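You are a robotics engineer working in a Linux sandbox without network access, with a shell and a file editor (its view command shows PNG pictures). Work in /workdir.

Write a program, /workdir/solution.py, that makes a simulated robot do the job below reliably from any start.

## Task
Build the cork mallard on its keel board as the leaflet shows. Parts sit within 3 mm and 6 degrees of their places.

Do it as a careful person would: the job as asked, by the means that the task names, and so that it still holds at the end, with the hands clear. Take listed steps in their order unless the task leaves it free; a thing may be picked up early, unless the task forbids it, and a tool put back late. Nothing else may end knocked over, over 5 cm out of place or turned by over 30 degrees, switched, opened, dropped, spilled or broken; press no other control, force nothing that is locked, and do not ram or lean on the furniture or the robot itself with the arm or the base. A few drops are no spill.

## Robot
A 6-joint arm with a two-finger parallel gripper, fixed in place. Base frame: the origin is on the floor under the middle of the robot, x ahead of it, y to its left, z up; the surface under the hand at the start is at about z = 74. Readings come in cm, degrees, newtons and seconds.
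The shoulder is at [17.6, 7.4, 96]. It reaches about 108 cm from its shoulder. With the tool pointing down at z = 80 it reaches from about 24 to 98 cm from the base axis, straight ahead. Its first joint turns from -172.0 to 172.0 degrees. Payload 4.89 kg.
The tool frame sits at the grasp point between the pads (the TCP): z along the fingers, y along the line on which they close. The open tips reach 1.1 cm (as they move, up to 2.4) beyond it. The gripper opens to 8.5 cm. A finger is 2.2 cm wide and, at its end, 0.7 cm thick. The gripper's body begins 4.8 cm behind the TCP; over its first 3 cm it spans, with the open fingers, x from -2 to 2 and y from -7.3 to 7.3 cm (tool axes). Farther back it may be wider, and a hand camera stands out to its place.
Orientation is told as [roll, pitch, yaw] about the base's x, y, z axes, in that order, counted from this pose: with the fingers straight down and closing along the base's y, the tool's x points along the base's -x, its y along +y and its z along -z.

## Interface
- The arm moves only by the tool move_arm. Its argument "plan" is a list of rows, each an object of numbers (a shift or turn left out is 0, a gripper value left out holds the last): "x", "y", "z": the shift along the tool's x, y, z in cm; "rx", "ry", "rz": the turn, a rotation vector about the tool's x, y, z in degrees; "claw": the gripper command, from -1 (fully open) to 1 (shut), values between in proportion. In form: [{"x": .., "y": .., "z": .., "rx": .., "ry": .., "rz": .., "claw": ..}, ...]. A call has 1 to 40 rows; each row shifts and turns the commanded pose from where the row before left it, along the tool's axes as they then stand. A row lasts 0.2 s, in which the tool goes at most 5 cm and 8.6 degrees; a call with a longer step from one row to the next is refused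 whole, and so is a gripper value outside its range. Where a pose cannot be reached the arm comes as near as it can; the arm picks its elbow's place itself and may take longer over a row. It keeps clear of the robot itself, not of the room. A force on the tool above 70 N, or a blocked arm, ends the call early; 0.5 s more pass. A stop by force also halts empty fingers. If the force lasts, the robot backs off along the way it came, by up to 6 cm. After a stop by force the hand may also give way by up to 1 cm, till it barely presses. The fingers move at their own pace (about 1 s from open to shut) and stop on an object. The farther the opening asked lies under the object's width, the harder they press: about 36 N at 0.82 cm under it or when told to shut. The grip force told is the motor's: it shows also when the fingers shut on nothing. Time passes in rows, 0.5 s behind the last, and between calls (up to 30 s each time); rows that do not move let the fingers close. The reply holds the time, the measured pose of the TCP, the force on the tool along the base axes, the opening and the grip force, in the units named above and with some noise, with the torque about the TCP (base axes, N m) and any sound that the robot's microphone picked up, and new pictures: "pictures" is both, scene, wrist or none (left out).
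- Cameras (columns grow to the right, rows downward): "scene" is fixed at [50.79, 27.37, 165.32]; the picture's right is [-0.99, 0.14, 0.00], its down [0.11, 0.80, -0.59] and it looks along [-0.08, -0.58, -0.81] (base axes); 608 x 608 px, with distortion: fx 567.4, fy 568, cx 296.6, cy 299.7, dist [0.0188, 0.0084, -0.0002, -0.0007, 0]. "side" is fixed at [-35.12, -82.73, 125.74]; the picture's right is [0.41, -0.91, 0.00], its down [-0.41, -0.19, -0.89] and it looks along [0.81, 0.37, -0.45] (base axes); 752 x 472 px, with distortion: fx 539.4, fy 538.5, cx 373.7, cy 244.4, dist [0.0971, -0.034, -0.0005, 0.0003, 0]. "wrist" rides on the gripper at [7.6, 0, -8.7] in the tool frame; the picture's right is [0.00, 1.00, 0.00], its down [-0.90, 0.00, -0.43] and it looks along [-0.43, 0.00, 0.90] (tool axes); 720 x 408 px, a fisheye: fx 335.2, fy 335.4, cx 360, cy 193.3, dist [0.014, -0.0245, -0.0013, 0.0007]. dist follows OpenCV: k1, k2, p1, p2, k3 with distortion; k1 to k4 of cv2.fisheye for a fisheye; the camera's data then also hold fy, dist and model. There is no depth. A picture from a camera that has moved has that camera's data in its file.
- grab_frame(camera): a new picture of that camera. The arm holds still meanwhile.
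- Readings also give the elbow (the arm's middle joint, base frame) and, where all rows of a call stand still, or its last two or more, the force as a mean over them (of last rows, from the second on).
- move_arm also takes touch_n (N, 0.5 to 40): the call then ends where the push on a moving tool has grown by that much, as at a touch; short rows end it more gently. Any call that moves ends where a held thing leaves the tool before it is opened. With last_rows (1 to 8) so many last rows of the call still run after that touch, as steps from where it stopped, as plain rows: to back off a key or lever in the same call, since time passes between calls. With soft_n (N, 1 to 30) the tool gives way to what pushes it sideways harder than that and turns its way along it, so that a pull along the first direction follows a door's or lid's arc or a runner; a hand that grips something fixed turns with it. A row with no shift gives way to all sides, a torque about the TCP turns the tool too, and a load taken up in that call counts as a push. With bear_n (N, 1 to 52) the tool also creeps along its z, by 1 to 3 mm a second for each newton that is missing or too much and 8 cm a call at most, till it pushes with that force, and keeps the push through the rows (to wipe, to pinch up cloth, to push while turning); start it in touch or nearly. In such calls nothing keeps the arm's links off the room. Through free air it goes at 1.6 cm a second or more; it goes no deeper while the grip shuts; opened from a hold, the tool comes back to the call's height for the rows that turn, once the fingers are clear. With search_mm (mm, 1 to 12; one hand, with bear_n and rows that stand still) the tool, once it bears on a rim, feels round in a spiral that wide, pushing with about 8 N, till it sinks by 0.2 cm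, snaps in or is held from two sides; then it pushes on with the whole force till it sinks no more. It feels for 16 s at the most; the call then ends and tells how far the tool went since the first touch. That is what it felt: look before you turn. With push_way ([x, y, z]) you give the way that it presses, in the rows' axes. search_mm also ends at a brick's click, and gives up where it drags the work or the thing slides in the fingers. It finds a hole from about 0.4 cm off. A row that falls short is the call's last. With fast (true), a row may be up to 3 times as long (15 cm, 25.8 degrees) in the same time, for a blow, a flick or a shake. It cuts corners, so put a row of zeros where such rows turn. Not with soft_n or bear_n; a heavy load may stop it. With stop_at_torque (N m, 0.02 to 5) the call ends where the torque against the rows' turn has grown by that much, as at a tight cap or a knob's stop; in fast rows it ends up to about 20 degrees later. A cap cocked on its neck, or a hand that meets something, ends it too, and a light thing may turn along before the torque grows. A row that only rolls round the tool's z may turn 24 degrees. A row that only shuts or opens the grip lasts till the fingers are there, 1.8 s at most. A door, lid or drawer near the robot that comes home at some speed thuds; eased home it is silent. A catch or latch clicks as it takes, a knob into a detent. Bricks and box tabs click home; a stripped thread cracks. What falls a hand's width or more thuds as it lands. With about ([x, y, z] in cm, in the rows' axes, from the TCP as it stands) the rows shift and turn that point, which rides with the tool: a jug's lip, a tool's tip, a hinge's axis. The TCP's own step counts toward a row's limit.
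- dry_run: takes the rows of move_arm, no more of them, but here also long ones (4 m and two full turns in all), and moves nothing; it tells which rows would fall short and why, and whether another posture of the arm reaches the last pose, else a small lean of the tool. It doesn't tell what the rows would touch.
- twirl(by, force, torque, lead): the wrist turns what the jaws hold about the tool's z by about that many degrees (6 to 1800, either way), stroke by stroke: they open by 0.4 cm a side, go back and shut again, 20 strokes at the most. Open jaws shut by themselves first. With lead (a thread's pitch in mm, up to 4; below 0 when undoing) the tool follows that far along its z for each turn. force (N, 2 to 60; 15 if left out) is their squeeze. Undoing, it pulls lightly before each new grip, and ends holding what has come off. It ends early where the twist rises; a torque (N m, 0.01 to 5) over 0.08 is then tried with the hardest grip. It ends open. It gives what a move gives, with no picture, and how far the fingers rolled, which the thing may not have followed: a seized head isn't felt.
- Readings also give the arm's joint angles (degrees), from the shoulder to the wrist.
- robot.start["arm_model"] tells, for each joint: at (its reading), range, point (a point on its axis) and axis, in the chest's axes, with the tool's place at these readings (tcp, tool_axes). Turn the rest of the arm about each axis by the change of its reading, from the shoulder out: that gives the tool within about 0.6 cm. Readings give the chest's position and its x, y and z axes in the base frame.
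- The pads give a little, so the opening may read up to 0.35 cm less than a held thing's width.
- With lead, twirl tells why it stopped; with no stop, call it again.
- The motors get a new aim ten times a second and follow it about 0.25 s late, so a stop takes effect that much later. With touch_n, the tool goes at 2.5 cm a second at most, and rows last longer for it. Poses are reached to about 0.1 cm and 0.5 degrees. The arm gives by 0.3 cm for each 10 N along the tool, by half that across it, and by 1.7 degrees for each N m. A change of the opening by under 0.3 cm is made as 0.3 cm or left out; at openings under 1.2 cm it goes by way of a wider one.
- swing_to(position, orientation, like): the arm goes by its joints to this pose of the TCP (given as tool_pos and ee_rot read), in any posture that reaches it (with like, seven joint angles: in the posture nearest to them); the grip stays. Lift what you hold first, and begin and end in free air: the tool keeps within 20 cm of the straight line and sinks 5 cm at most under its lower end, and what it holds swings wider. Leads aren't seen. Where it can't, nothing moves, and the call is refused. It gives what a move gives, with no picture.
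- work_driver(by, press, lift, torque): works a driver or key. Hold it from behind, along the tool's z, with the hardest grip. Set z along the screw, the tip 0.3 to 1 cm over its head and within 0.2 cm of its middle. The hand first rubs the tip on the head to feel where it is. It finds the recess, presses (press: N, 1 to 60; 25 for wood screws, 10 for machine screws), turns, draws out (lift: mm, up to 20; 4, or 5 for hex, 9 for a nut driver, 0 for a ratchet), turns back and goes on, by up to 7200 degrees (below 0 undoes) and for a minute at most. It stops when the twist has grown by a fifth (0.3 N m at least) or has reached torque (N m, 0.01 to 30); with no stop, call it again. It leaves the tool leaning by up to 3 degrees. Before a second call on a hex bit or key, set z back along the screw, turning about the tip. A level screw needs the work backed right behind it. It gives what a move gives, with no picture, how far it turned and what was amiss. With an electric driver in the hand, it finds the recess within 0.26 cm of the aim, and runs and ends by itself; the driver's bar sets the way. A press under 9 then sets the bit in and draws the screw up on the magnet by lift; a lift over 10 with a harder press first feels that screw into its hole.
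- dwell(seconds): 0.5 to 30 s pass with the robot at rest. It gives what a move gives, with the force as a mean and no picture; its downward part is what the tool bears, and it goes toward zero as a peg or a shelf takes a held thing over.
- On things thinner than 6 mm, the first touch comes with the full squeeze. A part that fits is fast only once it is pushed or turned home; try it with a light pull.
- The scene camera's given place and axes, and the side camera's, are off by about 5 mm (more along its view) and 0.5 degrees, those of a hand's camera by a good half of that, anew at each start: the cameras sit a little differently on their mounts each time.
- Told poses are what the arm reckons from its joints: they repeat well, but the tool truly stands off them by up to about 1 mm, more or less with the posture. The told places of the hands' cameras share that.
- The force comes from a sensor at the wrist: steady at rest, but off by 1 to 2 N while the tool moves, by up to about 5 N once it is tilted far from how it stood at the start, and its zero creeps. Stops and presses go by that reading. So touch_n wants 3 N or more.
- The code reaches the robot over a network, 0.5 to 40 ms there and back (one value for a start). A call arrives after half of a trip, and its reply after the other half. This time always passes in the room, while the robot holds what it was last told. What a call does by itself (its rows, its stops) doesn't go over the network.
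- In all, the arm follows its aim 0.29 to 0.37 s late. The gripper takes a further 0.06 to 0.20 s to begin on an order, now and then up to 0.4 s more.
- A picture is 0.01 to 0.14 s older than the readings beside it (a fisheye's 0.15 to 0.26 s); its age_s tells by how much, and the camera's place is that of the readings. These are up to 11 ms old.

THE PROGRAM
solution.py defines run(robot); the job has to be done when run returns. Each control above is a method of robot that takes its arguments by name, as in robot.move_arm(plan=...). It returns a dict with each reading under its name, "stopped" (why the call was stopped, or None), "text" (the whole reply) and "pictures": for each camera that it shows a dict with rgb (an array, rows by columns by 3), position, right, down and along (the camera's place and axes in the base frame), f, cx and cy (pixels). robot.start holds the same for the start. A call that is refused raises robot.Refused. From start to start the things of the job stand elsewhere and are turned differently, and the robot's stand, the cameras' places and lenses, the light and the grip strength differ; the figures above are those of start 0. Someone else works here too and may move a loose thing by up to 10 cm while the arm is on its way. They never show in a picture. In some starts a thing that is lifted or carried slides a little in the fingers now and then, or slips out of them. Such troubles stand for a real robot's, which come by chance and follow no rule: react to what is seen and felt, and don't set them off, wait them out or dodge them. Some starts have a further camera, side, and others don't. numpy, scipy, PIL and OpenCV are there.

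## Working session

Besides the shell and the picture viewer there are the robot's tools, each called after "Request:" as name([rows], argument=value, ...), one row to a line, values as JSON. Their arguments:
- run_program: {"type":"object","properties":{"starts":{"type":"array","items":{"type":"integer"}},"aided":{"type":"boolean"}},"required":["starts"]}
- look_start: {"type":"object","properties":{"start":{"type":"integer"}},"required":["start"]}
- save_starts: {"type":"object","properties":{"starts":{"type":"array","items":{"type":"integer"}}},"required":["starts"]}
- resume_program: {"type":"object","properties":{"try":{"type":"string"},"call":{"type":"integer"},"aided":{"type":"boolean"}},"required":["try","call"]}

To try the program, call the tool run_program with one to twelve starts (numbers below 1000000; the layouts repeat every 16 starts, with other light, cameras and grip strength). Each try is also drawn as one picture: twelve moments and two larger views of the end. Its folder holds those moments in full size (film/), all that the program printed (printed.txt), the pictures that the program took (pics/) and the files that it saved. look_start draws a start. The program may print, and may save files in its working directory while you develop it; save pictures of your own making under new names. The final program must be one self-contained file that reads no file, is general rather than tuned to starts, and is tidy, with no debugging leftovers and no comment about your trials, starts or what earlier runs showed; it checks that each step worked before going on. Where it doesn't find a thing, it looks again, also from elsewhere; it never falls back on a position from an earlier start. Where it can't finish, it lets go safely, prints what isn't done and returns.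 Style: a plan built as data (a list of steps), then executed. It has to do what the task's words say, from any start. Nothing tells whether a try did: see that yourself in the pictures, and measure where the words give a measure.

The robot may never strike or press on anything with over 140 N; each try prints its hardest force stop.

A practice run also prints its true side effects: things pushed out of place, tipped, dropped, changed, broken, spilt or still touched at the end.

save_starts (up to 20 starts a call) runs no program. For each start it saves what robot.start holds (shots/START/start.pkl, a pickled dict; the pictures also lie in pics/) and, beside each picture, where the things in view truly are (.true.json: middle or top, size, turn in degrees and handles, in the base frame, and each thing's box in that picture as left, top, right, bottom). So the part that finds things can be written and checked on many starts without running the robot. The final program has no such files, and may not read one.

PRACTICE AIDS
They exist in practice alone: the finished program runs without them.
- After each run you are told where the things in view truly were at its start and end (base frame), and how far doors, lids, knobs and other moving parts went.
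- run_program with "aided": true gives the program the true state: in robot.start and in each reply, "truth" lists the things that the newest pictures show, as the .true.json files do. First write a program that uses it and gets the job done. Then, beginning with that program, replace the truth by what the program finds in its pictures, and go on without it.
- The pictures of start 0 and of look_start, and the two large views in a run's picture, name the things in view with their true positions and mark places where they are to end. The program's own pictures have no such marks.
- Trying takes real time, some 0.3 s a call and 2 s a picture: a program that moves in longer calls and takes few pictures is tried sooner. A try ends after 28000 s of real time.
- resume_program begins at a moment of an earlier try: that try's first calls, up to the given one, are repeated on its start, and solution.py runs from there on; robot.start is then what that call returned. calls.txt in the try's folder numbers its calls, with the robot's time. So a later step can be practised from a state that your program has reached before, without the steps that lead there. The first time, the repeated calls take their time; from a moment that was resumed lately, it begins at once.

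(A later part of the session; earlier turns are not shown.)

View /workdir/v/m.png

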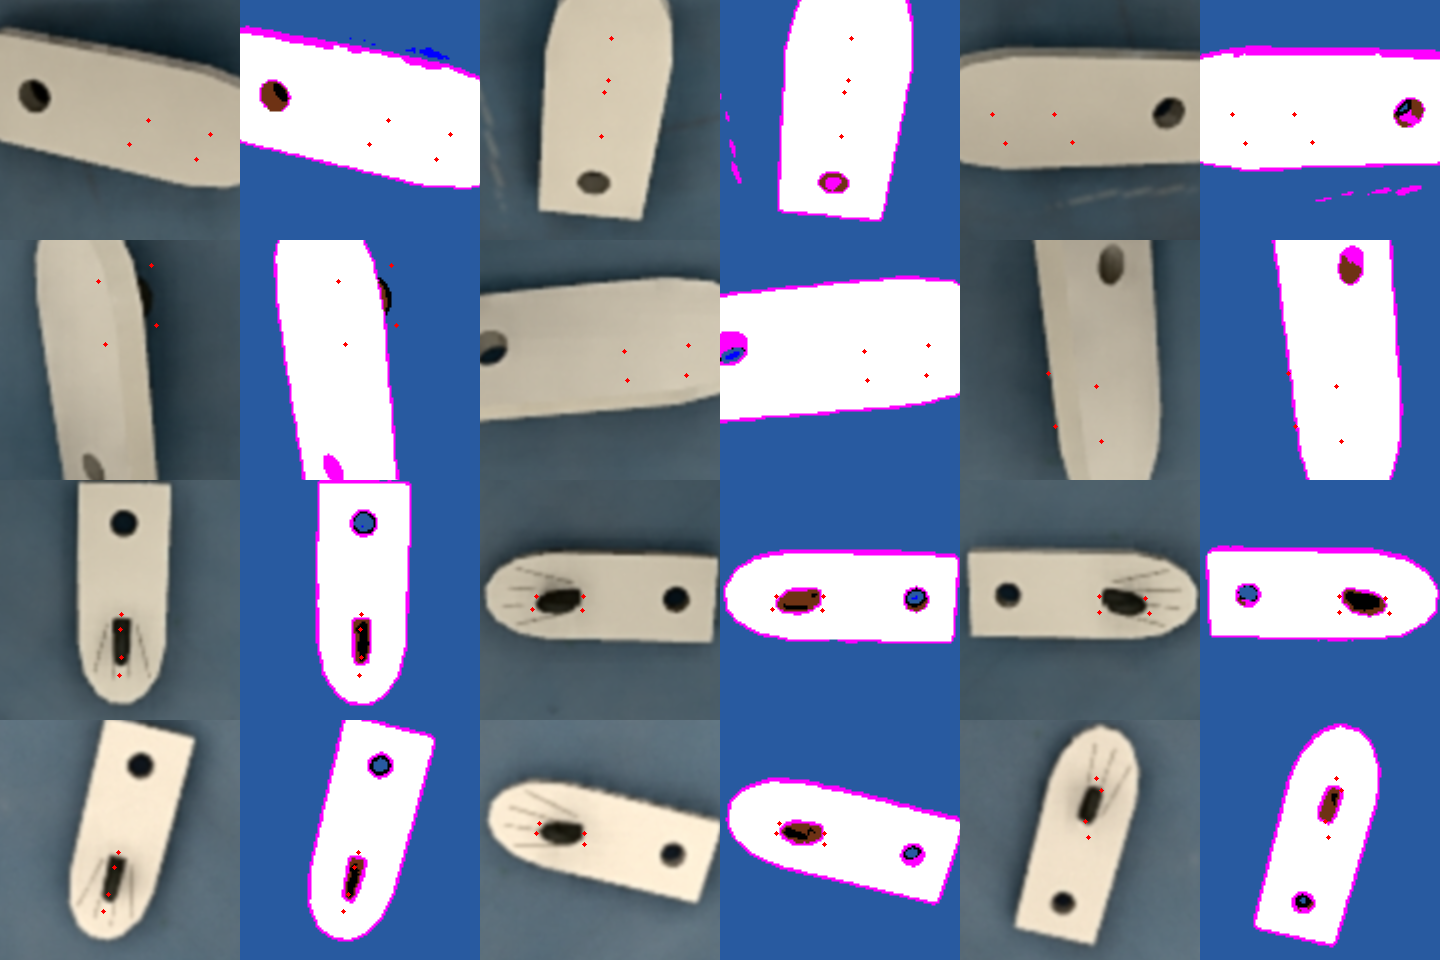

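```bash
cd /workdir && wc -l src/*.py && cat src/a_vision.py src/b_parts.py
```

```text
  510 src/a_vision.py
  245 src/b_parts.py
  136 src/d_find.py
  138 src/e_arm.py
  182 src/f_bench.py
   90 src/f_hunt.py
   36 src/g_plan.py
  181 src/h_choose.py
  177 src/i_work.py
  325 src/j_build.py
 2020 total
"""Builds the cork mallard on its keel board, part by part as the leaflet shows.

The parts are known by their shapes and colours. Each is found in the hand camera's pictures, gripped, measured
in the fingers, eased onto its pins and checked where it sits. Lengths are in cm, angles in degrees.
"""
import itertools
from collections import Counter
from dataclasses import dataclass
from functools import cache, cached_property
from typing import NamedTuple

import cv2
import numpy as np
from scipy.spatial import ConvexHull, KDTree
from scipy.spatial.transform import Rotation

# ---------------------------------------------------------------- poses (4 x 4 matrices)

EX, EY, EZ = np.eye(3)
inverse = np.linalg.inv


def pose(at=(0, 0, 0), turn=(0, 0, 0)):
    """A pose from a position and a rotation vector; many poses from arrays of them."""
    at, turn = np.broadcast_arrays(at, turn)
    result = np.zeros(at.shape[:-1] + (4, 4))
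    rotation = Rotation.from_rotvec(np.array(turn, float).reshape(-1, 3), degrees=True)
    result[..., :3, :3] = rotation.as_matrix().reshape(at.shape + (3,))
    result[..., :3, 3] = at
    result[..., 3, 3] = 1
    return result


def flat(x, y, z, yaw=0.0):
    return pose((x, y, z), (0, 0, yaw))


def spins(angles, axis=EZ):
    return pose(turn=np.outer(angles, axis))


def apply(frame, points):
    return np.asarray(points, float) @ frame[:3, :3].T + frame[:3, 3]


def apply_each(frames, points):
    return points @ np.swapaxes(frames[..., :3, :3], -1, -2) + frames[..., None, :3, 3]


def shifted(frame, by):
    result = frame.copy()
    result[:3, 3] += by
    return result


def turn_of(frame):
    return Rotation.from_matrix(frame[:3, :3]).as_rotvec(degrees=True)


def yaw_of(frame):
    return np.degrees(np.arctan2(frame[1, 0], frame[0, 0]))


def wrap(angle):
    return (angle + 180) % 360 - 180


def unit(vectors):
    vectors = np.asarray(vectors, float)
    return vectors / np.maximum(np.linalg.norm(vectors, axis=-1, keepdims=True), 1e-12)


def norm(vector):
    return float(np.linalg.norm(vector))


def angle_between(first, last):
    return np.degrees(np.arccos(np.clip(np.sum(unit(first) * unit(last), -1), -1, 1)))


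def turn_between(first, last):
    """The rotation vector of the shortest turn from one direction to the other."""
    return unit(np.cross(first, last) + 1e-9 * EX) * angle_between(first, last)


# ---------------------------------------------------------------- shapes

# How the colour changes across an edge: this mix of red, green and blue falls going outward.
LIGHT = (0.6, 0.4, 0.0)
SHADE = (-0.5, -0.5, 0.0)
WARM = (0.9, 0.0, -0.9)
ANY = (0.0, 0.0, 0.0)


class Solid:
    """A convex body; its outline, and its sharp upper edges if 'crease' is set, show in pictures."""

    def __init__(self, points, outline=None, crease=None, keep=None):
        self.points = np.asarray(points, float)
        hull = ConvexHull(self.points)
        self.triangles = self.points[hull.simplices]
        self.planes = np.unique(hull.equations.round(5), axis=0)
        face, corner = np.nonzero(hull.neighbors > np.arange(len(hull.neighbors))[:, None])
        ends = np.stack([hull.simplices[face, (corner + k) % 3] for k in (1, 2)], 1)
        normals = np.stack([hull.equations[face, :3], hull.equations[hull.neighbors[face, corner], :3]], 1)
        normals = np.where(normals[:, :1, 2:] >= normals[:, 1:, 2:], normals, normals[:, ::-1])
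        used = np.sum(normals[:, 0] * normals[:, 1], 1) < 0.99999
        if keep:
            used &= keep(self.points[ends].mean(1))
        self.ends, self.normals = ends[used], normals[used]
        self.outline, self.crease = outline, crease

    @cached_property
    def skin(self):
        """Points spread over the surface."""
        first, second, third = np.swapaxes(self.triangles, 0, 1)
        areas = np.linalg.norm(np.cross(second - first, third - first), axis=1) / 2
        chance = np.random.default_rng(0)
        count = int(min(6 * areas.sum(), 3000))
        chosen = self.triangles[chance.choice(len(areas), count, p=areas / areas.sum())]
        return np.concatenate([self.points, np.sum(chosen * chance.dirichlet((1, 1, 1), count)[..., None], 1)])

    def heights(self, points):
        """How far each point is above each face."""
        return points @ self.planes[:, :3].T + self.planes[:, 3]

    def holds(self, points, margin=0.0):
        return self.heights(points).max(1) < margin

    def crossing(self, eye, points):
        """At what shares of the way from the eye to each point the line of sight enters and leaves this body."""
        height = self.heights(eye) + 0.01
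        rate = (points - eye) @ self.planes[:, :3].T
        share = -height / np.where(np.abs(rate) < 1e-9, 1e-9, rate)
        return np.where(rate < 0, share, 0).max(1), np.minimum(np.where(rate >= 0, share, 1).min(1), 1)

    def covers(self, eye, points):
        """Which of the points lie behind this body, seen from the eye."""
        return np.less(*self.crossing(eye, points))


class Rim:
    """The mouth of a hole (or a marking) on a flat face, listed anticlockwise about the face's normal."""

    def __init__(self, points, outline=LIGHT, crease=LIGHT, face=EZ, closed=True):
        self.points = np.asarray(points, float)
        index = np.arange(len(self.points) - (not closed))
        self.ends = np.stack([index, (index + 1) % len(self.points)], 1)
        walls = unit(np.cross(face, self.points[self.ends[:, 1]] - self.points[self.ends[:, 0]]))
        self.normals = np.stack([np.broadcast_to(face, walls.shape), walls], 1)
        self.outline, self.crease = outline, crease


class Shape:
    """Solids and rims; 'hollow' is a solid that is cut out of the others."""

    def __init__(self, *pieces, hollow=None):
        self.pieces, self.hollow = pieces, hollow
        self.solids = [piece for piece in pieces if isinstance(piece, Solid)]
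        points = np.concatenate([solid.points for solid in self.solids])
        self.low, self.high = points.min(0), points.max(0)
        self.middle = (self.low + self.high) / 2
        self.radius = norm(self.high - self.middle)
        ways = np.random.default_rng(0).normal(size=(3, 150)) / (self.high - self.low)[:, None]
        self.corners = points[np.unique((points @ ways).argmax(0))]

    @cached_property
    def skin(self):
        points = np.concatenate([solid.skin for solid in self.solids])
        return points[~self.hollow.holds(points)] if self.hollow else points

    @cached_property
    def centroid(self):
        return self.skin.mean(0)

    @cached_property
    def facets(self):
        """A hundred or so points spread evenly over the surface, and the normals there."""
        found = []
        for solid in self.solids:
            points = solid.skin[len(solid.points):]
            for other in {*self.solids, self.hollow} - {solid, None}:
                points = points[~other.holds(points, 0.02)]
            found.append(np.hstack([points, solid.planes[solid.heights(points).argmax(1), :3]]))
        left, chosen = np.concatenate(found), [0]
        gaps = np.full(len(left), np.inf)
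        while len(chosen) < 120:
            gaps = np.minimum(gaps, np.linalg.norm((left - left[chosen[-1]]) * (1, 1, 1, *[self.radius / 20] * 3), axis=1))
            chosen.append(gaps.argmax())
        return left[chosen, :3], left[chosen, 3:]

    def covers(self, eye, points):
        """Which of the points lie behind this shape, seen from the eye."""
        enter, leave = np.moveaxis([solid.crossing(eye, points) for solid in self.solids], 1, 0)
        if self.hollow:
            first, last = self.hollow.crossing(eye, points)
            return ((enter < leave) & ((enter < first) | (leave > last))).any(0)
        return (enter < leave).any(0)

    def edges(self, eye, spacing):
        """Points on the edges that show from the eye: place, direction, way out and tone, three numbers each."""
        found = [np.zeros((0, 12))]
        for piece in self.pieces:
            first, last = piece.points[piece.ends[:, 0]], piece.points[piece.ends[:, 1]]
            sight = unit(eye - (first + last) / 2)
            facing = np.sum(piece.normals * sight[:, None], 2)
            shows = facing > 0
            outline = shows[:, 0] & ~shows[:, 1] if isinstance(piece, Rim) else shows[:, 0] != shows[:, 1]
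            sharp = np.sum(piece.normals[:, 0] * piece.normals[:, 1], 1) < 0.6
            crease = shows.all(1) & sharp & (facing[:, 1] > 0.03)
            for chosen, tone in ((outline, piece.outline), (crease, piece.crease)):
                index = np.nonzero(chosen)[0]
                if tone is None or not len(index):
                    continue
                run = last[index] - first[index]
                length = np.linalg.norm(np.cross(run, sight[index]), axis=1) / spacing
                total = np.cumsum(length)
                marks = np.arange(0.5, total[-1])
                which = np.searchsorted(total, marks)
                share = 1 - (total[which] - marks) / length[which]
                index, run = index[which], run[which]
                place = first[index] + share[:, None] * run
                upper, lower = piece.normals[index, 0], piece.normals[index, 1]
                across = unit(np.cross(run, sight[index]))
                out = upper + lower if chosen is outline else lower - upper
                across *= np.sign(np.sum(across * out, 1))[:, None]
                seen = np.ones(len(place), bool)
                for solid in self.solids:
                    if solid is not piece and not (isinstance(piece, Rim) and solid is self.solids[0]):
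                        seen &= ~solid.covers(eye, place + 0.06 * across)
                found.append(np.column_stack([place, unit(run), across, np.tile(tone, (len(place), 1))])[seen])
        return np.concatenate(found)


def at_height(outline, z):
    return np.column_stack([outline, np.full(len(outline), z)])


def stack(*layers):
    return np.concatenate([at_height(outline, z) for outline, z in layers])


def circle(radius, x=0.0, count=32):
    angle = np.arange(count) * 2 * np.pi / count
    return np.column_stack([x + radius * np.cos(angle), radius * np.sin(angle)])


def oblong(half_x, half_y, x=0.0, corner=0.0):
    if not corner:
        return np.array([(half_x, -half_y), (half_x, half_y), (-half_x, half_y), (-half_x, -half_y)]) + (x, 0)
    half = np.array([(half_x - corner, -half_y), (half_x, corner - half_y),
                     (half_x, half_y - corner), (half_x - corner, half_y)])
    return np.concatenate([half, -half]) + (x, 0)


def egg(x, half_length, half_width, count=64):
    angle = (np.arange(count) + 0.5) * 2 * np.pi / count
    along, across = (np.sign(wave) * np.abs(wave) ** (1 / 1.2) for wave in (np.cos(angle), np.sin(angle)))
    return np.column_stack([x + half_length * along, half_width * across * (1 + 0.12 * along)])


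def ball(middle, radius, count=5):
    lift = (np.arange(count) + 0.5) * np.pi / count
    return np.asarray(middle) + radius * stack(*[(circle(np.sin(a), count=2 * count), np.cos(a)) for a in lift])


def lattice(xs, ys, zs):
    return np.array(list(itertools.product(xs, ys, zs)), float)


def block(low, high):
    return lattice(*zip(low, high))


# ---------------------------------------------------------------- the hand

FULL_OPENING = 8.5
HAND_CAMERA = (7.6, 0.0, -8.7)
DOWN = pose(turn=(0, 180, 0))


def hand_at(x, y, z, heading):
    """The tool pointing down; its camera looks along the heading."""
    return flat(x, y, z, heading) @ DOWN


def tip_reach(opening):
    """How far the fingertips stand beyond the TCP; they swing on 5.7 cm links."""
    return 5.7 * np.sqrt(1 - (opening / 11.4 - 0.104) ** 2) - 3.27


def backed_off(tool, distance):
    return tool @ pose((0, 0, -distance))


def hand_blocks(opening):
    """The fingers and the palm as boxes (low and high corners) in the tool frame."""
    tip, half = tip_reach(opening), opening / 2
    blocks = [((-2.0, -7.3, -8.0), (2.0, 7.3, -4.8))]
    for side in (-1, 1):
        for depth, inner, outer, top, bottom in ((1.1, half, half + 0.8, tip - 3.9, tip),
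                                                 (0.8, half, half + 1.5, tip - 3.9, tip - 1.9),
                                                 (1.9, half + 0.2, half + 3.2, -4.8, tip - 3.7)):
            near, far = sorted((side * inner, side * outer))
            blocks.append(((-depth, near, top), (depth, far, bottom)))
    return np.array(blocks)


# The gripper's body, its camera and its plug, with some room to spare.
HAND_REAR = np.array([((-4.8, -4.8, -22.0), (4.8, 4.8, -8.0)), ((0.0, -3.0, -13.0), (10.8, 3.0, -7.4)),
                      ((-6.8, -3.0, -14.0), (0.0, 3.0, -7.5))])


# ---------------------------------------------------------------- pictures

# Colours as logarithms: brightness, red over blue, green over both; counted from those of the blue table top.
TABLE_COLOUR = (4.67, -0.31, 0.05)
PALETTE = {"table": [(0, 0, 0), (-0.6, 0, 0)], "grey": [(0.05, 0.32, -0.05)], "white": [(0.75, 0.42, -0.02)],
           "pale": [(0.62, 0.74, 0.02)], "tan": [(0.22, 1.0, 0.065)], "brown": [(-0.42, 0.88, 0.005)],
           "wood": [(-0.4, 1.45, 0.2), (-1.1, 1.9, 0.38), (-0.85, 1.55, 0)], "black": [(-1.6, 0.3, 0)],
           "blue": [(-0.27, -0.52, -0.23)], "green": [(-0.72, -0.2, 0.7), (-1.4, -0.45, 0.9)],
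           "yellow": [(0.2, 1.5, 0.36), (0.1, 1.9, 0.53), (-0.2, 2.45, 0.8)]}
# How far a colour, in other light, passes for another.
PASSES_FOR = {"tan": {"pale": 0.6, "wood": 0.5, "brown": 0.2}, "pale": {"white": 0.7, "tan": 0.5},
              "brown": {"wood": 0.6, "black": 0.4}, "white": {"pale": 0.4, "grey": 0.3}, "yellow": {"wood": 0.2}}
UNSEEN = len(PALETTE)


def likeness(colour):
    """For each label of a picture, how well it goes with the colour."""
    return np.array([1.0 if label == colour else PASSES_FOR.get(colour, {}).get(label, 0.0)
                     for label in [*PALETTE, None]])


class View:
    """One picture with its lens and the told place of its camera."""

    def __init__(self, picture, tool=None, opening=None):
        self.rgb = cv2.GaussianBlur(np.asarray(picture["rgb"], np.float32), (0, 0), 0.6)
        self.focal = np.array([picture["f"], picture.get("fy", picture["f"])], float)
        self.centre = np.array([picture["cx"], picture["cy"]], float)
        self.dist = np.append(np.asarray(picture.get("dist", ()), float), np.zeros(5))[:5]
        self.fisheye = picture.get("model") == "fisheye"
        self.told = pose(picture["position"])
        axes = np.column_stack([picture["right"], picture["down"], picture["along"]])
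        self.told[:3, :3] = Rotation.from_matrix(axes).as_matrix()
        self.tool = tool
< truncated lines 360-474 >
...  slopes = np.column_stack([(misses(values + 0.01 * np.eye(len(values))[k]) - miss) / 0.01 for k in free])
    prior = 1 / spread[free] ** 2
    for _ in range(3):
        trust = weight / (1 + (miss / scale) ** 2) ** 2 / max(1.0, scale) ** 2
        stiffness = slopes.T @ (trust[:, None] * slopes) + np.diag(prior)
        step = -np.linalg.solve(stiffness, slopes.T @ (trust * miss) + prior * values[free])
        values[free] += step
        miss = miss + slopes @ step
    return values


class Fit(NamedTuple):
    place: np.ndarray
    score: float
    mount: np.ndarray


def fit_shape(shape, place, views, mount, spread, pivot=None, screens=(), reaches=(8, 5, 3, 2, 2), mount_spread=0.0):
    """Move the shape from 'place' till its edges lie on those in the views.

    'spread' tells how freely it shifts and turns in the axes of 'pivot' (its own, if left out), and 'reaches'
    how many pixels away edges are sought in each round. The score is the share of its edges that were found.
    """
    pivot = place if pivot is None else pivot
    own = inverse(pivot) @ place
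    spread = np.concatenate([spread, np.full(6, mount_spread)])
    values = np.zeros(12)

    def state(trial):
        return pivot @ pose(trial[:3], trial[3:6]) @ own, mount + trial[6:]

    def match_all(reach):
        now, mounted = state(values)
        return [match for view in views if (match := match_edges(view, mounted, shape, now, reach, screens))]

    def misses(trial):
        now, mounted = state(trial)
        return np.concatenate([
            np.sum((match.view.pixels(apply(inverse(match.view.camera(mounted)) @ now, match.points)) - match.pixels)
                   * match.outward, 1) for match in matches])

    for reach in reaches:
        matches = match_all(reach)
        if matches:
            weight = np.concatenate([match.weight for match in matches])
            values = settle(misses, weight, values, spread, max(0.7, reach / 2.5))
    found = [np.minimum(2 * match.weight, 1) * np.exp(-0.5 * match.offset ** 2) for match in match_all(3)]
    now, mounted = state(values)
    return Fit(now, float(np.concatenate(found + [np.zeros(4)]).mean()), mounted)


# ---------------------------------------------------------------- the kit

# Each part has x toward the duck's breast, z up and its underside at z = 0; the keel board has its top there.
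POST_X, DOWEL_X, PEG_XS = 8.0, -8.0, (2.4, -2.6)
POST_TOP, DOWEL_TOP, PEG_TOP = 8.55, 6.06, 1.75
KEEL_HEIGHT = 4.2


def pin(outline, x, height):
    slim = outline * (1 - 0.13 / np.abs(outline).max())
    return stack((outline + (x, 0), 0), (outline + (x, 0), height - 0.17), (slim + (x, 0), height))


def keel_shape():
    board = stack((egg(0.2, 12.27, 5.3), 0), (egg(0.2, 11.87, 5.0), -0.6))
    return Shape(Solid(board, LIGHT, LIGHT, keep=lambda at: at[:, 2] > -0.01),
                 Solid(pin(oblong(0.69, 0.69), POST_X, POST_TOP), ANY),
                 Solid(pin(circle(0.5), DOWEL_X, DOWEL_TOP), ANY),
                 *[Solid(pin(circle(0.4), x, PEG_TOP), SHADE) for x in PEG_XS])


def cradle_shape():
    return Shape(Solid(block((-11.8, -5.8, -KEEL_HEIGHT), (11.8, 5.8, 0.7 - KEEL_HEIGHT))),
                 Solid(block((-10.5, -4, -KEEL_HEIGHT), (10.5, 4, -0.6))))


def on_card(xs, heights, behind=0.0):
    """Points of the leaflet, which leans back on its stand."""
    return np.array([(x, 0.573 * (z - 0.55) + behind, z) for x in xs for z in heights])


def leaflet_shape():
    return Shape(Solid(np.concatenate([on_card((-21, 21), (0.55, 26.64), behind) for behind in (0, 0.1)]), (0.6, 0, 0)))


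def stand_shape():
    return Shape(*[Solid(np.concatenate([on_card((x, x + 10.5), (0.55, 26.64)), lattice((x, x + 10.5), (0, 19.5), [0])]))
                   for x in (-21, -10.5, 0, 10.5)])


def underside(mouth):
    return Rim(at_height(mouth[::-1], 0), ANY, ANY, -EZ)


def ring_shape(top, bottom, height, tone, notched=False):
    cavity = oblong(5.7, 2.8, 0.1, 1.4)
    pieces = [Solid(stack((top, height), (bottom, 0)), ANY, tone,
                    keep=lambda at: (at[:, 2] < 0.01) | (at[:, 0] > -9.5) | (not notched)),
              Rim(at_height(oblong(0.757, 0.757, POST_X), height)),
              Rim(at_height(circle(0.55, DOWEL_X), 0.76 if notched else height)),
              Rim(at_height(cavity, height), WARM),
              *[underside(mouth) for mouth in (oblong(0.757, 0.757, POST_X), circle(0.55, DOWEL_X), cavity)]]
    if notched:
        pieces.append(Rim(at_height([(-10, -1.87), (-6.2, -1.87), (-6.2, 1.87), (-10, 1.87)], height), closed=False))
    return Shape(*pieces, hollow=Solid(stack((cavity, -1), (cavity, 3))))


def back_shape():
    shelf = egg(-0.28, 10.21, 4.18)
    ridge = [(x, side * half, z) for side in (-1, 1) for x, half, z in
             ((2.4, 1.1, 2.0), (1.5, 1.1, 3.5), (-4.5, 1.1, 3.5), (-4.5, 1.1, 2.0), (-8.8, 0.3, 3.3), (-8.0, 0.45, 2.0))]
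    return Shape(Solid(stack((egg(0.2, 11.41, 4.91), 0), (shelf, 0.94)), ANY, keep=lambda at: at[:, 2] < 0.01),
                 Rim(at_height(oblong(0.75, 0.75, POST_X), 0.94)), underside(oblong(0.75, 0.75, POST_X)),
                 Rim(at_height(shelf[np.r_[10:-12:-1]], 0.94), closed=False),
                 Solid(stack((shelf[11:-11], 0.94), (egg(-1.6, 7.0, 2.6)[5:-5], 1.9))), Solid(ridge))


def tail_shape():
    half = np.array([(1.61, 1.8), (-5.18, 1.8), (-6.48, 1.55), (-7.4, 1.0), (-7.79, 0.4)])
    outline = np.concatenate([half, half[::-1] * (1, -1)])
    return Shape(Solid(stack((outline, 0), (outline, 1.0)), LIGHT, LIGHT), Rim(at_height(circle(0.545), 1.0)),
                 Solid(block((-5.7, -0.36, 1.0), (-3.8, 0.36, 3.0))))


def disc_shape(radius, height, hole, tone):
    return Shape(Solid(stack((circle(radius), 0), (circle(radius), height)), tone, LIGHT), Rim(at_height(hole, height)))


def head_shape():
    along = np.concatenate([np.sin(np.linspace(-1.5, 0, 10)), np.linspace(0.13, 0.89, 7)])
    skull = stack(*[(circle((1 - abs(x) ** 2.2) ** (1 / 2.2), count=28), x) for x in along])
    socket = np.column_stack([np.full(4, 3.42), oblong(0.64, 0.42) + (0, 3.445)])
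    return Shape(Solid(skull[:, [2, 0, 1]] * (2.9, 2.03, 2.15) + (0.84, 0, 3.81), ANY),
                 Solid(stack((circle(1.85), 0), (circle(1.7), 3.0)), ANY, keep=lambda at: at[:, 2] < 2.5),
                 Rim(socket, (0, 1.5, 0), (0, 1.5, 0), EX),
                 *[Solid(ball((1.925, side * 1.72, 4.49), 0.27), (0.3, -1.2, 0)) for side in (-1, 1)])


def bill_shape():
    sections = ((0, 1.0, 1.82), (2.0, 1.06, 1.09), (3.37, 0.99, 0.65), (3.93, 0.51, 0.47))
    body = [(x, side * (half - cut), z) for x, half, top in sections for side in (-1, 1)
            for z, cut in ((0.12, 0.08), (0.2, 0), (top - 0.08, 0), (top, 0.08))]
    tenon = [(x, side * (0.6 - cut), 0.876 + level * (0.38 - cut)) for x, cut in ((0, 0), (-1.38, 0), (-1.5, 0.12))
             for side in (-1, 1) for level in (-1, 1)]
    return Shape(Solid(body, (1, 0, -0.4)), Solid(tenon, (1, 0, -0.4), LIGHT, keep=lambda at: at[:, 0] < -0.01))


class Grip(NamedTuple):
    """A line on which the fingers can close: the tool's axes at its middle, the part's width along it, and how
    far the fingertips go past it."""
    frame: np.ndarray
    width: float
    depth: float


def grips(spots, width, depth, headings=(180, 0)):
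    return [Grip(hand_at(*spot, heading), width, depth) for spot in spots for heading in headings]


def face_grips(spots, width, depth):
    """Grips that close on the top and the underside."""
    return [Grip(pose(spot, (side * 90, 0, 0)), width, depth) for spot in spots for side in (-1, 1)]


@dataclass(eq=False)
class Kind:
    name: str
    shape: Shape
    colours: dict = None  # points of the part by the colour that shows there, its main colour first
    grips: list = ()  # those by which it is fitted
    spare_grips: list = ()  # those by which it is only moved or set upright
    turns: tuple = (0,)  # turns about z that leave it the same
    doubts: tuple = (0, 180)  # turns about z that only its edges tell apart
    topples: tuple = ()  # its directions that can point down after a fall
    rights_from: float = 0.0  # the steepest tilt from which it is let fall flat
    reversible: bool = False  # its top and its underside are alike

    @cached_property
    def marks(self):
        return np.concatenate(list(self.colours.values()))

    @cached_property
    def credits(self):
        return np.array([likeness(colour) for colour, points in self.colours.items() for _ in points])

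    @cached_property
    def looks(self):
        """For each label of a picture, how well it goes with this kind; the large ones are painted in many colours."""
        own = [likeness(colour) for colour in self.colours or ["wood"] if colour != "table"]
        return np.maximum(np.max(own, 0), (0.5 if self.shape.radius > 10 else 0.1) * (1 - likeness("table")))

    def nudged(self, places, nudges):
        """The places shifted, and turned about the part's middle, by six numbers each."""
        middles = apply_each(places, self.shape.middle[None])[..., 0, :]
        return pose(middles + nudges[..., :3], nudges[..., 3:]) @ pose(-middles) @ places

    @cached_property
    def rests(self):
        """The poses in which it can lie, upright first: its lowest point at z = 0, its middle over the origin."""
        turns = pose(turn=[turn_between(down, -EZ) for down in [-EZ, *self.topples]])
        heights = apply_each(turns, self.shape.skin)[..., 2].min(1)
        return pose(-np.column_stack([(turns[:, :2, :3] @ self.shape.middle), heights])) @ turns


def ring(name, colour, shape, wall, width, grip_x):
    top = np.concatenate([egg(0.1, shape.high[0] - 2.3, wall + 0.1, 24), oblong(6.5, 1.8)])
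    return Kind(name, shape, {colour: at_height(top, 1.75), "table": lattice((-3, 0, 3), (-0.8, 0.8), [0.9])},
                [grip for x, heading in ((grip_x, 180), (-grip_x, 0))
                 for grip in grips([(x, wall, 1.0), (x, -wall, 1.0)], width, 0.7, [heading])],
                grips([(x, side * (wall + 0.025 * x - 0.1), 1.0) for x in (-3, 3) for side in (-1, 1)], width, 0.7)
                + face_grips([(x, side * (wall - 0.1 * abs(x)), 0.88) for x in (0, 6, -6) for side in (-1, 1)]
                             + [(10.4, 0, 0.88)], 1.75, 0.7),
                topples=[EZ], rights_from=75)


KEEL = Kind("keel board", keel_shape(), {"pale": stack((egg(0.2, 11.3, 4.6, 24), 0), (egg(0.2, 5.5, 2, 8), 0))})
CRADLE = Kind("cradle", cradle_shape())
LEAFLET = Kind("leaflet", leaflet_shape(),
               {"white": on_card((-20.5, -19, -15, -9, -3, 3, 9, 15, 19, 20.5), (1.1, 2.5, 6, 11, 18, 25)),
                "table": np.concatenate([lattice(np.linspace(-24, 24, 13), (-1.5, -3), [0.55]),
                                         on_card((-25, -22.5, 22.5, 25), (0.55, 2, 4, 6))])}, doubts=(0,))
STAND = Kind("leaflet's stand", stand_shape())
WEIGHT = Kind("ballast weight", disc_shape(1.7, 1.38, circle(0.45), ANY),
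              {"grey": stack((circle(1.3, count=10), 1.2), (circle(1.2, count=6), 0.4))},
              grips([(0, 0, 0.75)], 3.4, 0.5, [0]), face_grips([(0.6, 0, 0.69)], 1.38, 0.6),
              turns=tuple(range(0, 360, 30)), doubts=(0,),
              topples=[EY], rights_from=45, reversible=True)
TAN_RING = ring("tan cork ring", "tan", ring_shape(egg(0.2, 12.99, 5.6), egg(0, 12.2, 5.25), 1.8, WARM), 4.2, 2.8, 0)
DARK_RING = ring("dark cork ring", "brown", ring_shape(egg(0.18, 12.77, 5.51), egg(0.2, 12.95, 5.6), 1.75, ANY),
                 4.2, 2.8, 0.5)
NOTCHED_RING = ring("notched cork ring", "tan",
                    ring_shape(egg(0.05, 11.51, 4.9), egg(0.17, 12.92, 5.48), 1.75, WARM, True), 4.05, 2.6, 0.5)
TAIL = Kind("tail board", tail_shape(),
            {"white": np.concatenate([lattice((1.2, -1, -3, -5.5), (-1.35, 1.35), (0.3, 0.8)),
                                      lattice((-1.6, -7.1), (-0.4, 0.4), [0.6])])},
            grips([(-4.9, 0, 0.6)], 3.6, 0.4),
            grips([(x, 0, 0.6) for x in (0.3, -2.5)], 3.6, 0.4)
            + face_grips([(-1.8, -0.8, 0.5), (-1.8, 0.8, 0.5), (0.6, 0, 0.5)], 1.0, 0.6) + grips([(-4.7, 0, 2.1)], 0.72, 0.6),
            topples=[EY, -EY, (0, 0.81, 0.58), (0, -0.81, 0.58), (0.35, 0, 0.94)], rights_from=55)
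BACK = Kind("cork back", back_shape(),
            {"brown": stack((egg(0, 10.4, 4.1, 24)[5:-5], 0.6), (egg(-1, 5, 1.8, 8), 1.5)),
             "tan": lattice((6.3, 7.2, 8.2), (-1.6, 1.6), [0.94])},
            grips([(0.3, 0, 2.9)], 2.45, 0.6, [180]) + grips([(-0.5, 0, 2.9)], 2.45, 0.6, [0]),
            grips([(-2.5, 0, 2.9)], 2.45, 0.6)
            + face_grips([(x, y, 1.75) for x in (0, -3) for y in (-0.4, 0.4)], 3.5, 0.5)
            + face_grips([(8.3, -1.9, 0.47), (8.3, 1.9, 0.47)], 0.94, 0.7),
            topples=[(0, 0.62, 0.78), (0, -0.62, 0.78), EZ], rights_from=55)
COLLAR = Kind("neck collar", disc_shape(1.96, 0.92, oblong(0.755, 0.755), LIGHT),
              {"white": stack((circle(1.55, count=12), 0.7), (circle(1.5, count=6), 0.25))},
              grips([(0, 0, 0.55)], 3.92, 0.35, [0]),
              grips([(0, 0, 0.55)], 3.92, 0.35, (22, 45, 68)) + face_grips([(0.9, 0, 0.46)], 0.92, 0.7),
              turns=(0, 90, 180, 270), doubts=(0, 30, 60), topples=[EY, EX + EY], rights_from=45, reversible=True)
HEAD = Kind("mallard head", head_shape(),
            {"green": stack((circle(1.45, count=8), 0.35), (circle(1.4, count=4), 1.6), (egg(0.7, 2.3, 1.6, 8), 3.8),
                            (circle(0.9, 0.8, 4), 5.3))},
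            grips([(1.0, 0, 3.8)], 3.95, 1.2),
            grips([(0.68, 0, 3.8)], 5.48, 1.0, (90, 270)) + face_grips([(0.75, 0, 2.98)], 5.95, 0.8),
            topples=[(0, 1, -0.05), (0, -1, -0.05), (1, 0, -0.56), EX, -EX], rights_from=8)
BILL = Kind("bill", bill_shape(),
            {"yellow": np.concatenate([lattice([0.35], (-0.65, 0.65), (0.45, 1.4)), lattice([1.7], (-0.7, 0.7), (0.4, 0.9)),
                                       lattice([3.1], (-0.65, 0.65), [0.4]), [(3.6, 0, 0.3), (1, 0, 0.8), (2.4, 0, 0.5)]]),
             "pale": lattice([-1.1], (-0.25, 0.25), [0.88])},
            grips([(1.6, 0, 0.75)], 2.1, 0.45),
            grips([(0.7, 0, 0.85)], 2.05, 0.5) + grips([(1.2, 0, 0.55)], 5.43, 0.5, (90, 270)),
            topples=[EY, -EY, (0.33, 0, 0.94)], rights_from=68)


@dataclass(eq=False)
class Thing:
    """Something of that kind at a place; 'quality' tells how well the pictures bear it out."""
    kind: Kind
    place: np.ndarray
    quality: float = 0.0

    @property
    def lost(self):
        return self.quality == 0

    @property
    def middle(self):
        return apply(self.place, self.kind.shape.middle)

    @property
    def tilt(self):
        return angle_between(self.place[:3, 2], EZ)

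    @property
    def heights(self):
        return apply(self.place, self.kind.shape.corners)[:, 2]


def best_first(things, least=0.0):
    return sorted((thing for thing in things if thing.quality >= least), key=lambda thing: -thing.quality)
```

```bash
cd /workdir && cat src/f_hunt.py src/f_bench.py
```

```text
# ---------------------------------------------------------------- finding a part that has fallen

class Hunt:
    """Seeks a part that may lie any way, in what the views show beyond the things that are known."""

    def __init__(self, kind, views, mount, bench):
        self.kind, self.views, self.mount, self.bench = kind, views, mount, bench
        self.known = bench.standing + [thing for thing in bench.loose if not thing.lost]
        self.cameras = [inverse(view.camera(mount)) for view in views]
        self.gains = [self.gain_picture(view, camera) for view, camera in zip(views, self.cameras)]
        self.chance = np.random.default_rng(0)

    def gain_picture(self, view, camera):
        """For each pixel, how much better the part explains its colour than what should show there."""
        def region(points):
            return view.region(apply(camera, points))

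        own, blue = self.kind.looks[view.labels], likeness("table")[view.labels]
        expected = np.where(region(at_height(MAP[self.bench.cells], self.bench.top)), blue, np.maximum(own, blue))
        for thing in self.known:
            within = np.any([region(apply(thing.place, solid.skin)) for solid in thing.kind.shape.solids], 0)
            within = cv2.dilate(within.astype(np.uint8), np.ones((5, 5))) > 0
            looks = np.minimum(thing.kind.looks[view.labels], own + 0.15)
            expected = np.where(within, np.maximum(expected, looks), expected)
        hand = np.any([region(apply(view.tool, solid.skin)) for solid in view.hand], 0)
        return np.where(hand | (view.labels == UNSEEN), 0, own - expected)

    def evidence(self, places):
        """For each place, the gain over the part's faces that show there, and how much of them shows."""
        points, normals = self.kind.shape.facets
        gain, area = np.zeros((2, len(places)))
        for view, camera, gains in zip(self.views, self.cameras, self.gains):
            frames = camera @ places
            seen = apply_each(frames, points)
            facing = np.maximum(-np.sum(unit(seen) * (normals @ np.swapaxes(frames[:, :3, :3], 1, 2)), -1), 0)
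            gain += np.sum(facing * gains[view.index(seen)], 1)
            area += facing.sum(1)
        return gain, area

    def above_table(self, places, settled=False):
        """The places, raised out of the table; those that are 'settled' are also lowered onto it."""
        sunk = self.bench.top - apply_each(places, self.kind.shape.corners)[..., 2].min(1)
        return pose(np.outer(np.where(settled, sunk, np.maximum(sunk, 0)), EZ)) @ places

    def scatter(self, cells, count=8000):
        """Random places of the part that meet a spot where something unexplained shows in the views."""
        kind, chance = self.kind, self.chance
        spots = np.concatenate([at_height(MAP[cells], self.bench.top + z) for z in np.arange(0.7, 18, 1.2)])
        shares = np.mean([gains[view.index(apply(camera, spots))]
                          for view, camera, gains in zip(self.views, self.cameras, self.gains)], 0)
        weights = np.maximum(shares - 0.2, 1e-4) ** 3
        spots = spots[chance.choice(len(spots), count, p=weights / weights.sum())]
        resting = chance.random(count) < 0.4
        turns = np.where(resting[:, None, None], spins(chance.uniform(0, 360, count)) @ chance.choice(kind.rests, count),
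                         pose(turn=Rotation.from_quat(chance.normal(size=(count, 4))).as_rotvec(degrees=True)))
        anchors = apply_each(turns, chance.choice(kind.shape.facets[0], count)[:, None])[:, 0]
        return self.above_table(pose(spots - anchors) @ turns, resting & (spots[:, 2] < self.bench.top + 4))

    def climb(self, places):
        """Nudge each of the best places toward more gain, and weed out the worse ones as it goes."""
        scale = np.repeat((0.35 + 0.08 * self.kind.shape.radius, 10), 3)
        for count, share in ((300, 1), (200, 1), (140, 0.8), (100, 0.6), (70, 0.5), (50, 0.4), (40, 0.3), (30, 0.2)):
            places = places[np.argsort(-self.evidence(places)[0])[:count]]
            for _ in range(2):
                nudges = self.chance.normal(size=(6, count, 6)) * share * scale
                copies = np.concatenate([places, self.above_table(self.kind.nudged(places, nudges).reshape(-1, 4, 4))])
                places = copies.reshape(7, count, 4, 4)[self.evidence(copies)[0].reshape(7, -1).argmax(0), np.arange(count)]
        return places[np.argsort(-self.evidence(places)[0])]

    def refine(self, place):
        """The part as its edges put it. Where they leave it in doubt, it is rather right side up."""
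        shape = self.kind.shape
        fit = fit_shape(shape, place, self.views, self.mount, (1, 1, 1, 8, 8, 8), pose(apply(place, shape.middle)),
                        self.known, (12, 8, 5, 3, 2, 2))
        gain, area = self.evidence(fit.place[None])
        shows = float(np.clip(gain[0] / area[0] / 0.4, 0, 1))
        return Thing(self.kind, fit.place, fit.score * shows ** 0.5 * (1 if fit.place[2, 2] > -0.3 else 0.96))

    def search(self, cells, guess=None):
        """The likeliest finds within those cells of the map, best first."""
        kind, starts = self.kind, []
        flips = kind.nudged(np.eye(4), 180 * np.eye(4, 6, 3)[::-1])
        places = np.concatenate([[guess.place] if guess else np.zeros((0, 4, 4)), self.climb(self.scatter(cells))])
        for place in (places[:, None] @ flips).reshape(-1, 4, 4):
            if (len(starts) < 24 and not (kind.reversible and place[2, 2] < 0)
                    and all(mismatch(kind, place, start) > 0.25 * kind.shape.radius for start in starts)):
                starts.append(place)
        return best_first([self.refine(start) for start in starts])


# ---------------------------------------------------------------- what is on the table, and the room it leaves

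TABLE_Z = 74.0
TRAVEL_HEIGHT = 7.5  # clears the tallest loose part
FAR = 3.0  # gaps wider than this count as this


class Load(NamedTuple):
    """A part in the fingers."""
    part: Thing
    hold: np.ndarray  # its pose in the tool frame
    width: float
    depth: float  # how far the fingertips reach past the line on which it may swing
    bias: np.ndarray = np.eye(4)  # how far off a picture puts it


class Bench:
    """What is known to be on the table."""

    def __init__(self, kinds):
        self.top = TABLE_Z
        self.cells = None
        self.wanted = list(kinds)
        self.leaflet, self.built, self.loose = [], [], []

    @property
    def standing(self):
        return self.leaflet + self.built

    def seats(self, step):
        """The poses in which the step's part is in its place."""
        base = [thing for thing in self.built if thing.kind is step.onto][-1]
        return base.place @ pose(step.seat) @ spins(step.kind.turns)

    def next_part(self, kind):
        """The loose part of that kind to see to next: one that is lost comes first. None if one isn't listed."""
        listed = [thing for thing in self.loose if thing.kind is kind]
        if len(listed) < self.wanted.count(kind):
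            return None
        return max(listed, key=lambda thing: (thing.lost, thing.quality))

    def stands_flat(self, thing):
        return thing.tilt < 4 and abs(thing.heights.min() - self.top) < 0.4

    def set_flat(self, thing):
        """The thing's place, were it standing exactly upright on the table."""
        return flat(*thing.place[:2, 3], self.top - thing.kind.shape.low[2], yaw_of(thing.place))

    def ground_below(self, point):
        """Where something that falls from the point comes down."""
        points = skins_of(self.built)
        return np.array([*point[:2], points[np.linalg.norm(points[:, :2] - point[:2], axis=1) < 2, 2].max(initial=self.top)])

    def hidden(self, points, eye):
        """The share of the points that the duck or the leaflet hides from the eye."""
        return np.any([thing.kind.shape.covers(apply(inverse(thing.place), eye), apply(inverse(thing.place), points))
                       for thing in self.standing], 0).mean()

    def take_in(self, finds):
        """Note the best finds of loose parts; a part that wasn't seen stays listed where it was."""
        taken = []
        for thing in best_first(finds) + best_first(self.loose):
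            alike = sum(other.kind is thing.kind for other in taken)
            if alike < self.wanted.count(thing.kind) and (thing.lost or not any(overlap(thing, other) for other in taken)):
                taken.append(thing)
        self.loose = taken

    def add_to_duck(self, part):
        self.loose = [thing for thing in self.loose if thing is not part]
        self.wanted.remove(part.kind)
        self.built.append(part)

    def lose_last(self):
        """Note that the last part fitted has come off the duck."""
        part = self.built.pop()
        part.quality = 0.0
        self.wanted.append(part.kind)
        self.loose.append(part)


def skins_of(things):
    return np.concatenate([np.zeros((0, 3))] + [apply(thing.place, thing.kind.shape.skin) for thing in things])


def mismatch(kind, first, last):
    """How far any corner of a part moves from one place to the other."""
    return np.linalg.norm(apply(first, kind.shape.corners) - apply(last, kind.shape.corners), axis=1).max()


def overlap(first, second):
    """Whether two finds take up the same room."""
    def share_within(one, other):
        points = apply(inverse(other.place) @ one.place, one.kind.shape.skin[::10])
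        inside = np.any([solid.holds(points, 0.3) for solid in other.kind.shape.solids], 0)
        return np.mean(inside & ~other.kind.shape.hollow.holds(points) if other.kind.shape.hollow else inside)

    return norm(first.middle - second.middle) < 20 and max(share_within(first, second), share_within(second, first)) > 0.35


def hand_boxes(opening):
    return np.concatenate([hand_blocks(opening), HAND_REAR])


def gap_to_boxes(boxes, points):
    points = points[((points > boxes[:, 0].min(0) - FAR) & (points < boxes[:, 1].max(0) + FAR)).all(1)]
    outside = np.maximum(np.maximum(boxes[:, :1] - points, points - boxes[:, 1:]), 0)
    return np.sqrt(np.sum(outside ** 2, -1).min(initial=FAR ** 2))


@cache
def hand_corners(opening):
    return np.concatenate([block(*box) for box in hand_boxes(opening)])


def lowest_of_hand(tools, opening):
    """The height of the hand's lowest corner, for one tool pose or many."""
    return apply_each(tools, hand_corners(opening))[..., 2].min(-1)


class Room:
    """Measures how much room the arm and its load have, among all things but the given ones."""

    def __init__(self, arm, bench, but):
        self.arm, self.top = arm, bench.top
        self.points = skins_of([thing for thing in bench.standing + bench.loose if thing not in but])
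        self.tree = KDTree(self.points)

    def gap(self, tool, opening, load=None):
        """The least distance to other things; for the wrist and forearm, to the table too."""
        middles, radii = self.arm.balls(tool)
        gaps = [(np.minimum(self.tree.query(middles, distance_upper_bound=12)[0], middles[:, 2] - self.top) - radii).min(),
                gap_to_boxes(hand_boxes(opening), apply(inverse(tool), self.points))]
        if load:
            shape = load.part.kind.shape
            gaps.append(gap_to_boxes(np.array([(shape.low, shape.high)]), apply(inverse(tool @ load.hold), self.points)))
        return min(gaps)

    def height(self, tool, opening, load=None):
        """How far the hand and its load are above the table."""
        lowest = lowest_of_hand(tool, opening)
        if load:
            lowest = min(lowest, apply(tool @ load.hold, load.part.kind.shape.corners)[:, 2].min())
        return lowest - self.top

    def way_out(self, end, opening):
        """Where the hand can rise freely: at that pose, or else farther back along its fingers."""
        def least_gap(distance):
            tools = [backed_off(end, back) for back in range(1, distance + 1)]
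            tools += [shifted(backed_off(end, distance), rise * EZ) for rise in range(1, 14)]
            return min(0.8, *[self.gap(tool, opening) for tool in tools]) - distance / 50

        distances = [distance for distance in (3, 6, 9) if self.arm.reaches(backed_off(end, distance))]
        return backed_off(end, max([0, *distances], key=least_gap)) if least_gap(0) < 0.75 else end

    def route(self, start, target, opening, load, step):
        """Stops on a clear way to the target: out, up, across over the loose parts, down and in."""
        arm = self.arm

        def along(stops):
            return [tool for first, last in zip(stops, stops[1:]) for tool in arm.between(first, last, step)]

        def least_gap(poses, enough):
            return min([enough] + [self.gap(tool, opening, load) if arm.spare(tool) > 0.3 else -1 for tool in poses])

        if norm(start[:3, 3] - target[:3, 3]) < 12 and least_gap(along([start, target])[:-1], 1.2) >= 1.2:
            return [target]
        exit_, entry = self.way_out(start, opening), self.way_out(target, opening)
        best, best_merit = None, -np.inf
        for lift, draw in sorted(itertools.product(range(0, 30, 2), (0, 10, 20)), key=sum):
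            first, last = (arm.within_reach(shifted(end, EZ * max(TRAVEL_HEIGHT + lift - self.height(end, opening, load), 0)))
                           for end in (exit_, entry))
            stops = [first, arm.inward(first, draw), arm.inward(last, draw), last] if draw else [first, last]
            crossing = along(stops)[:-1]
            merit = least_gap(crossing, 1.6) + 3 * least_gap(along([exit_, first])[:-1] + along([last, entry])[:-1], 0.3)
            merit += min([0] + [self.height(tool, opening, load) - 4 for tool in crossing])
            if merit > best_merit + 0.05:
                best, best_merit = stops, merit
            if merit > 2.45:
                break
        return [exit_] * (exit_ is not start) + best + [entry] * (entry is not target) + [target]
```

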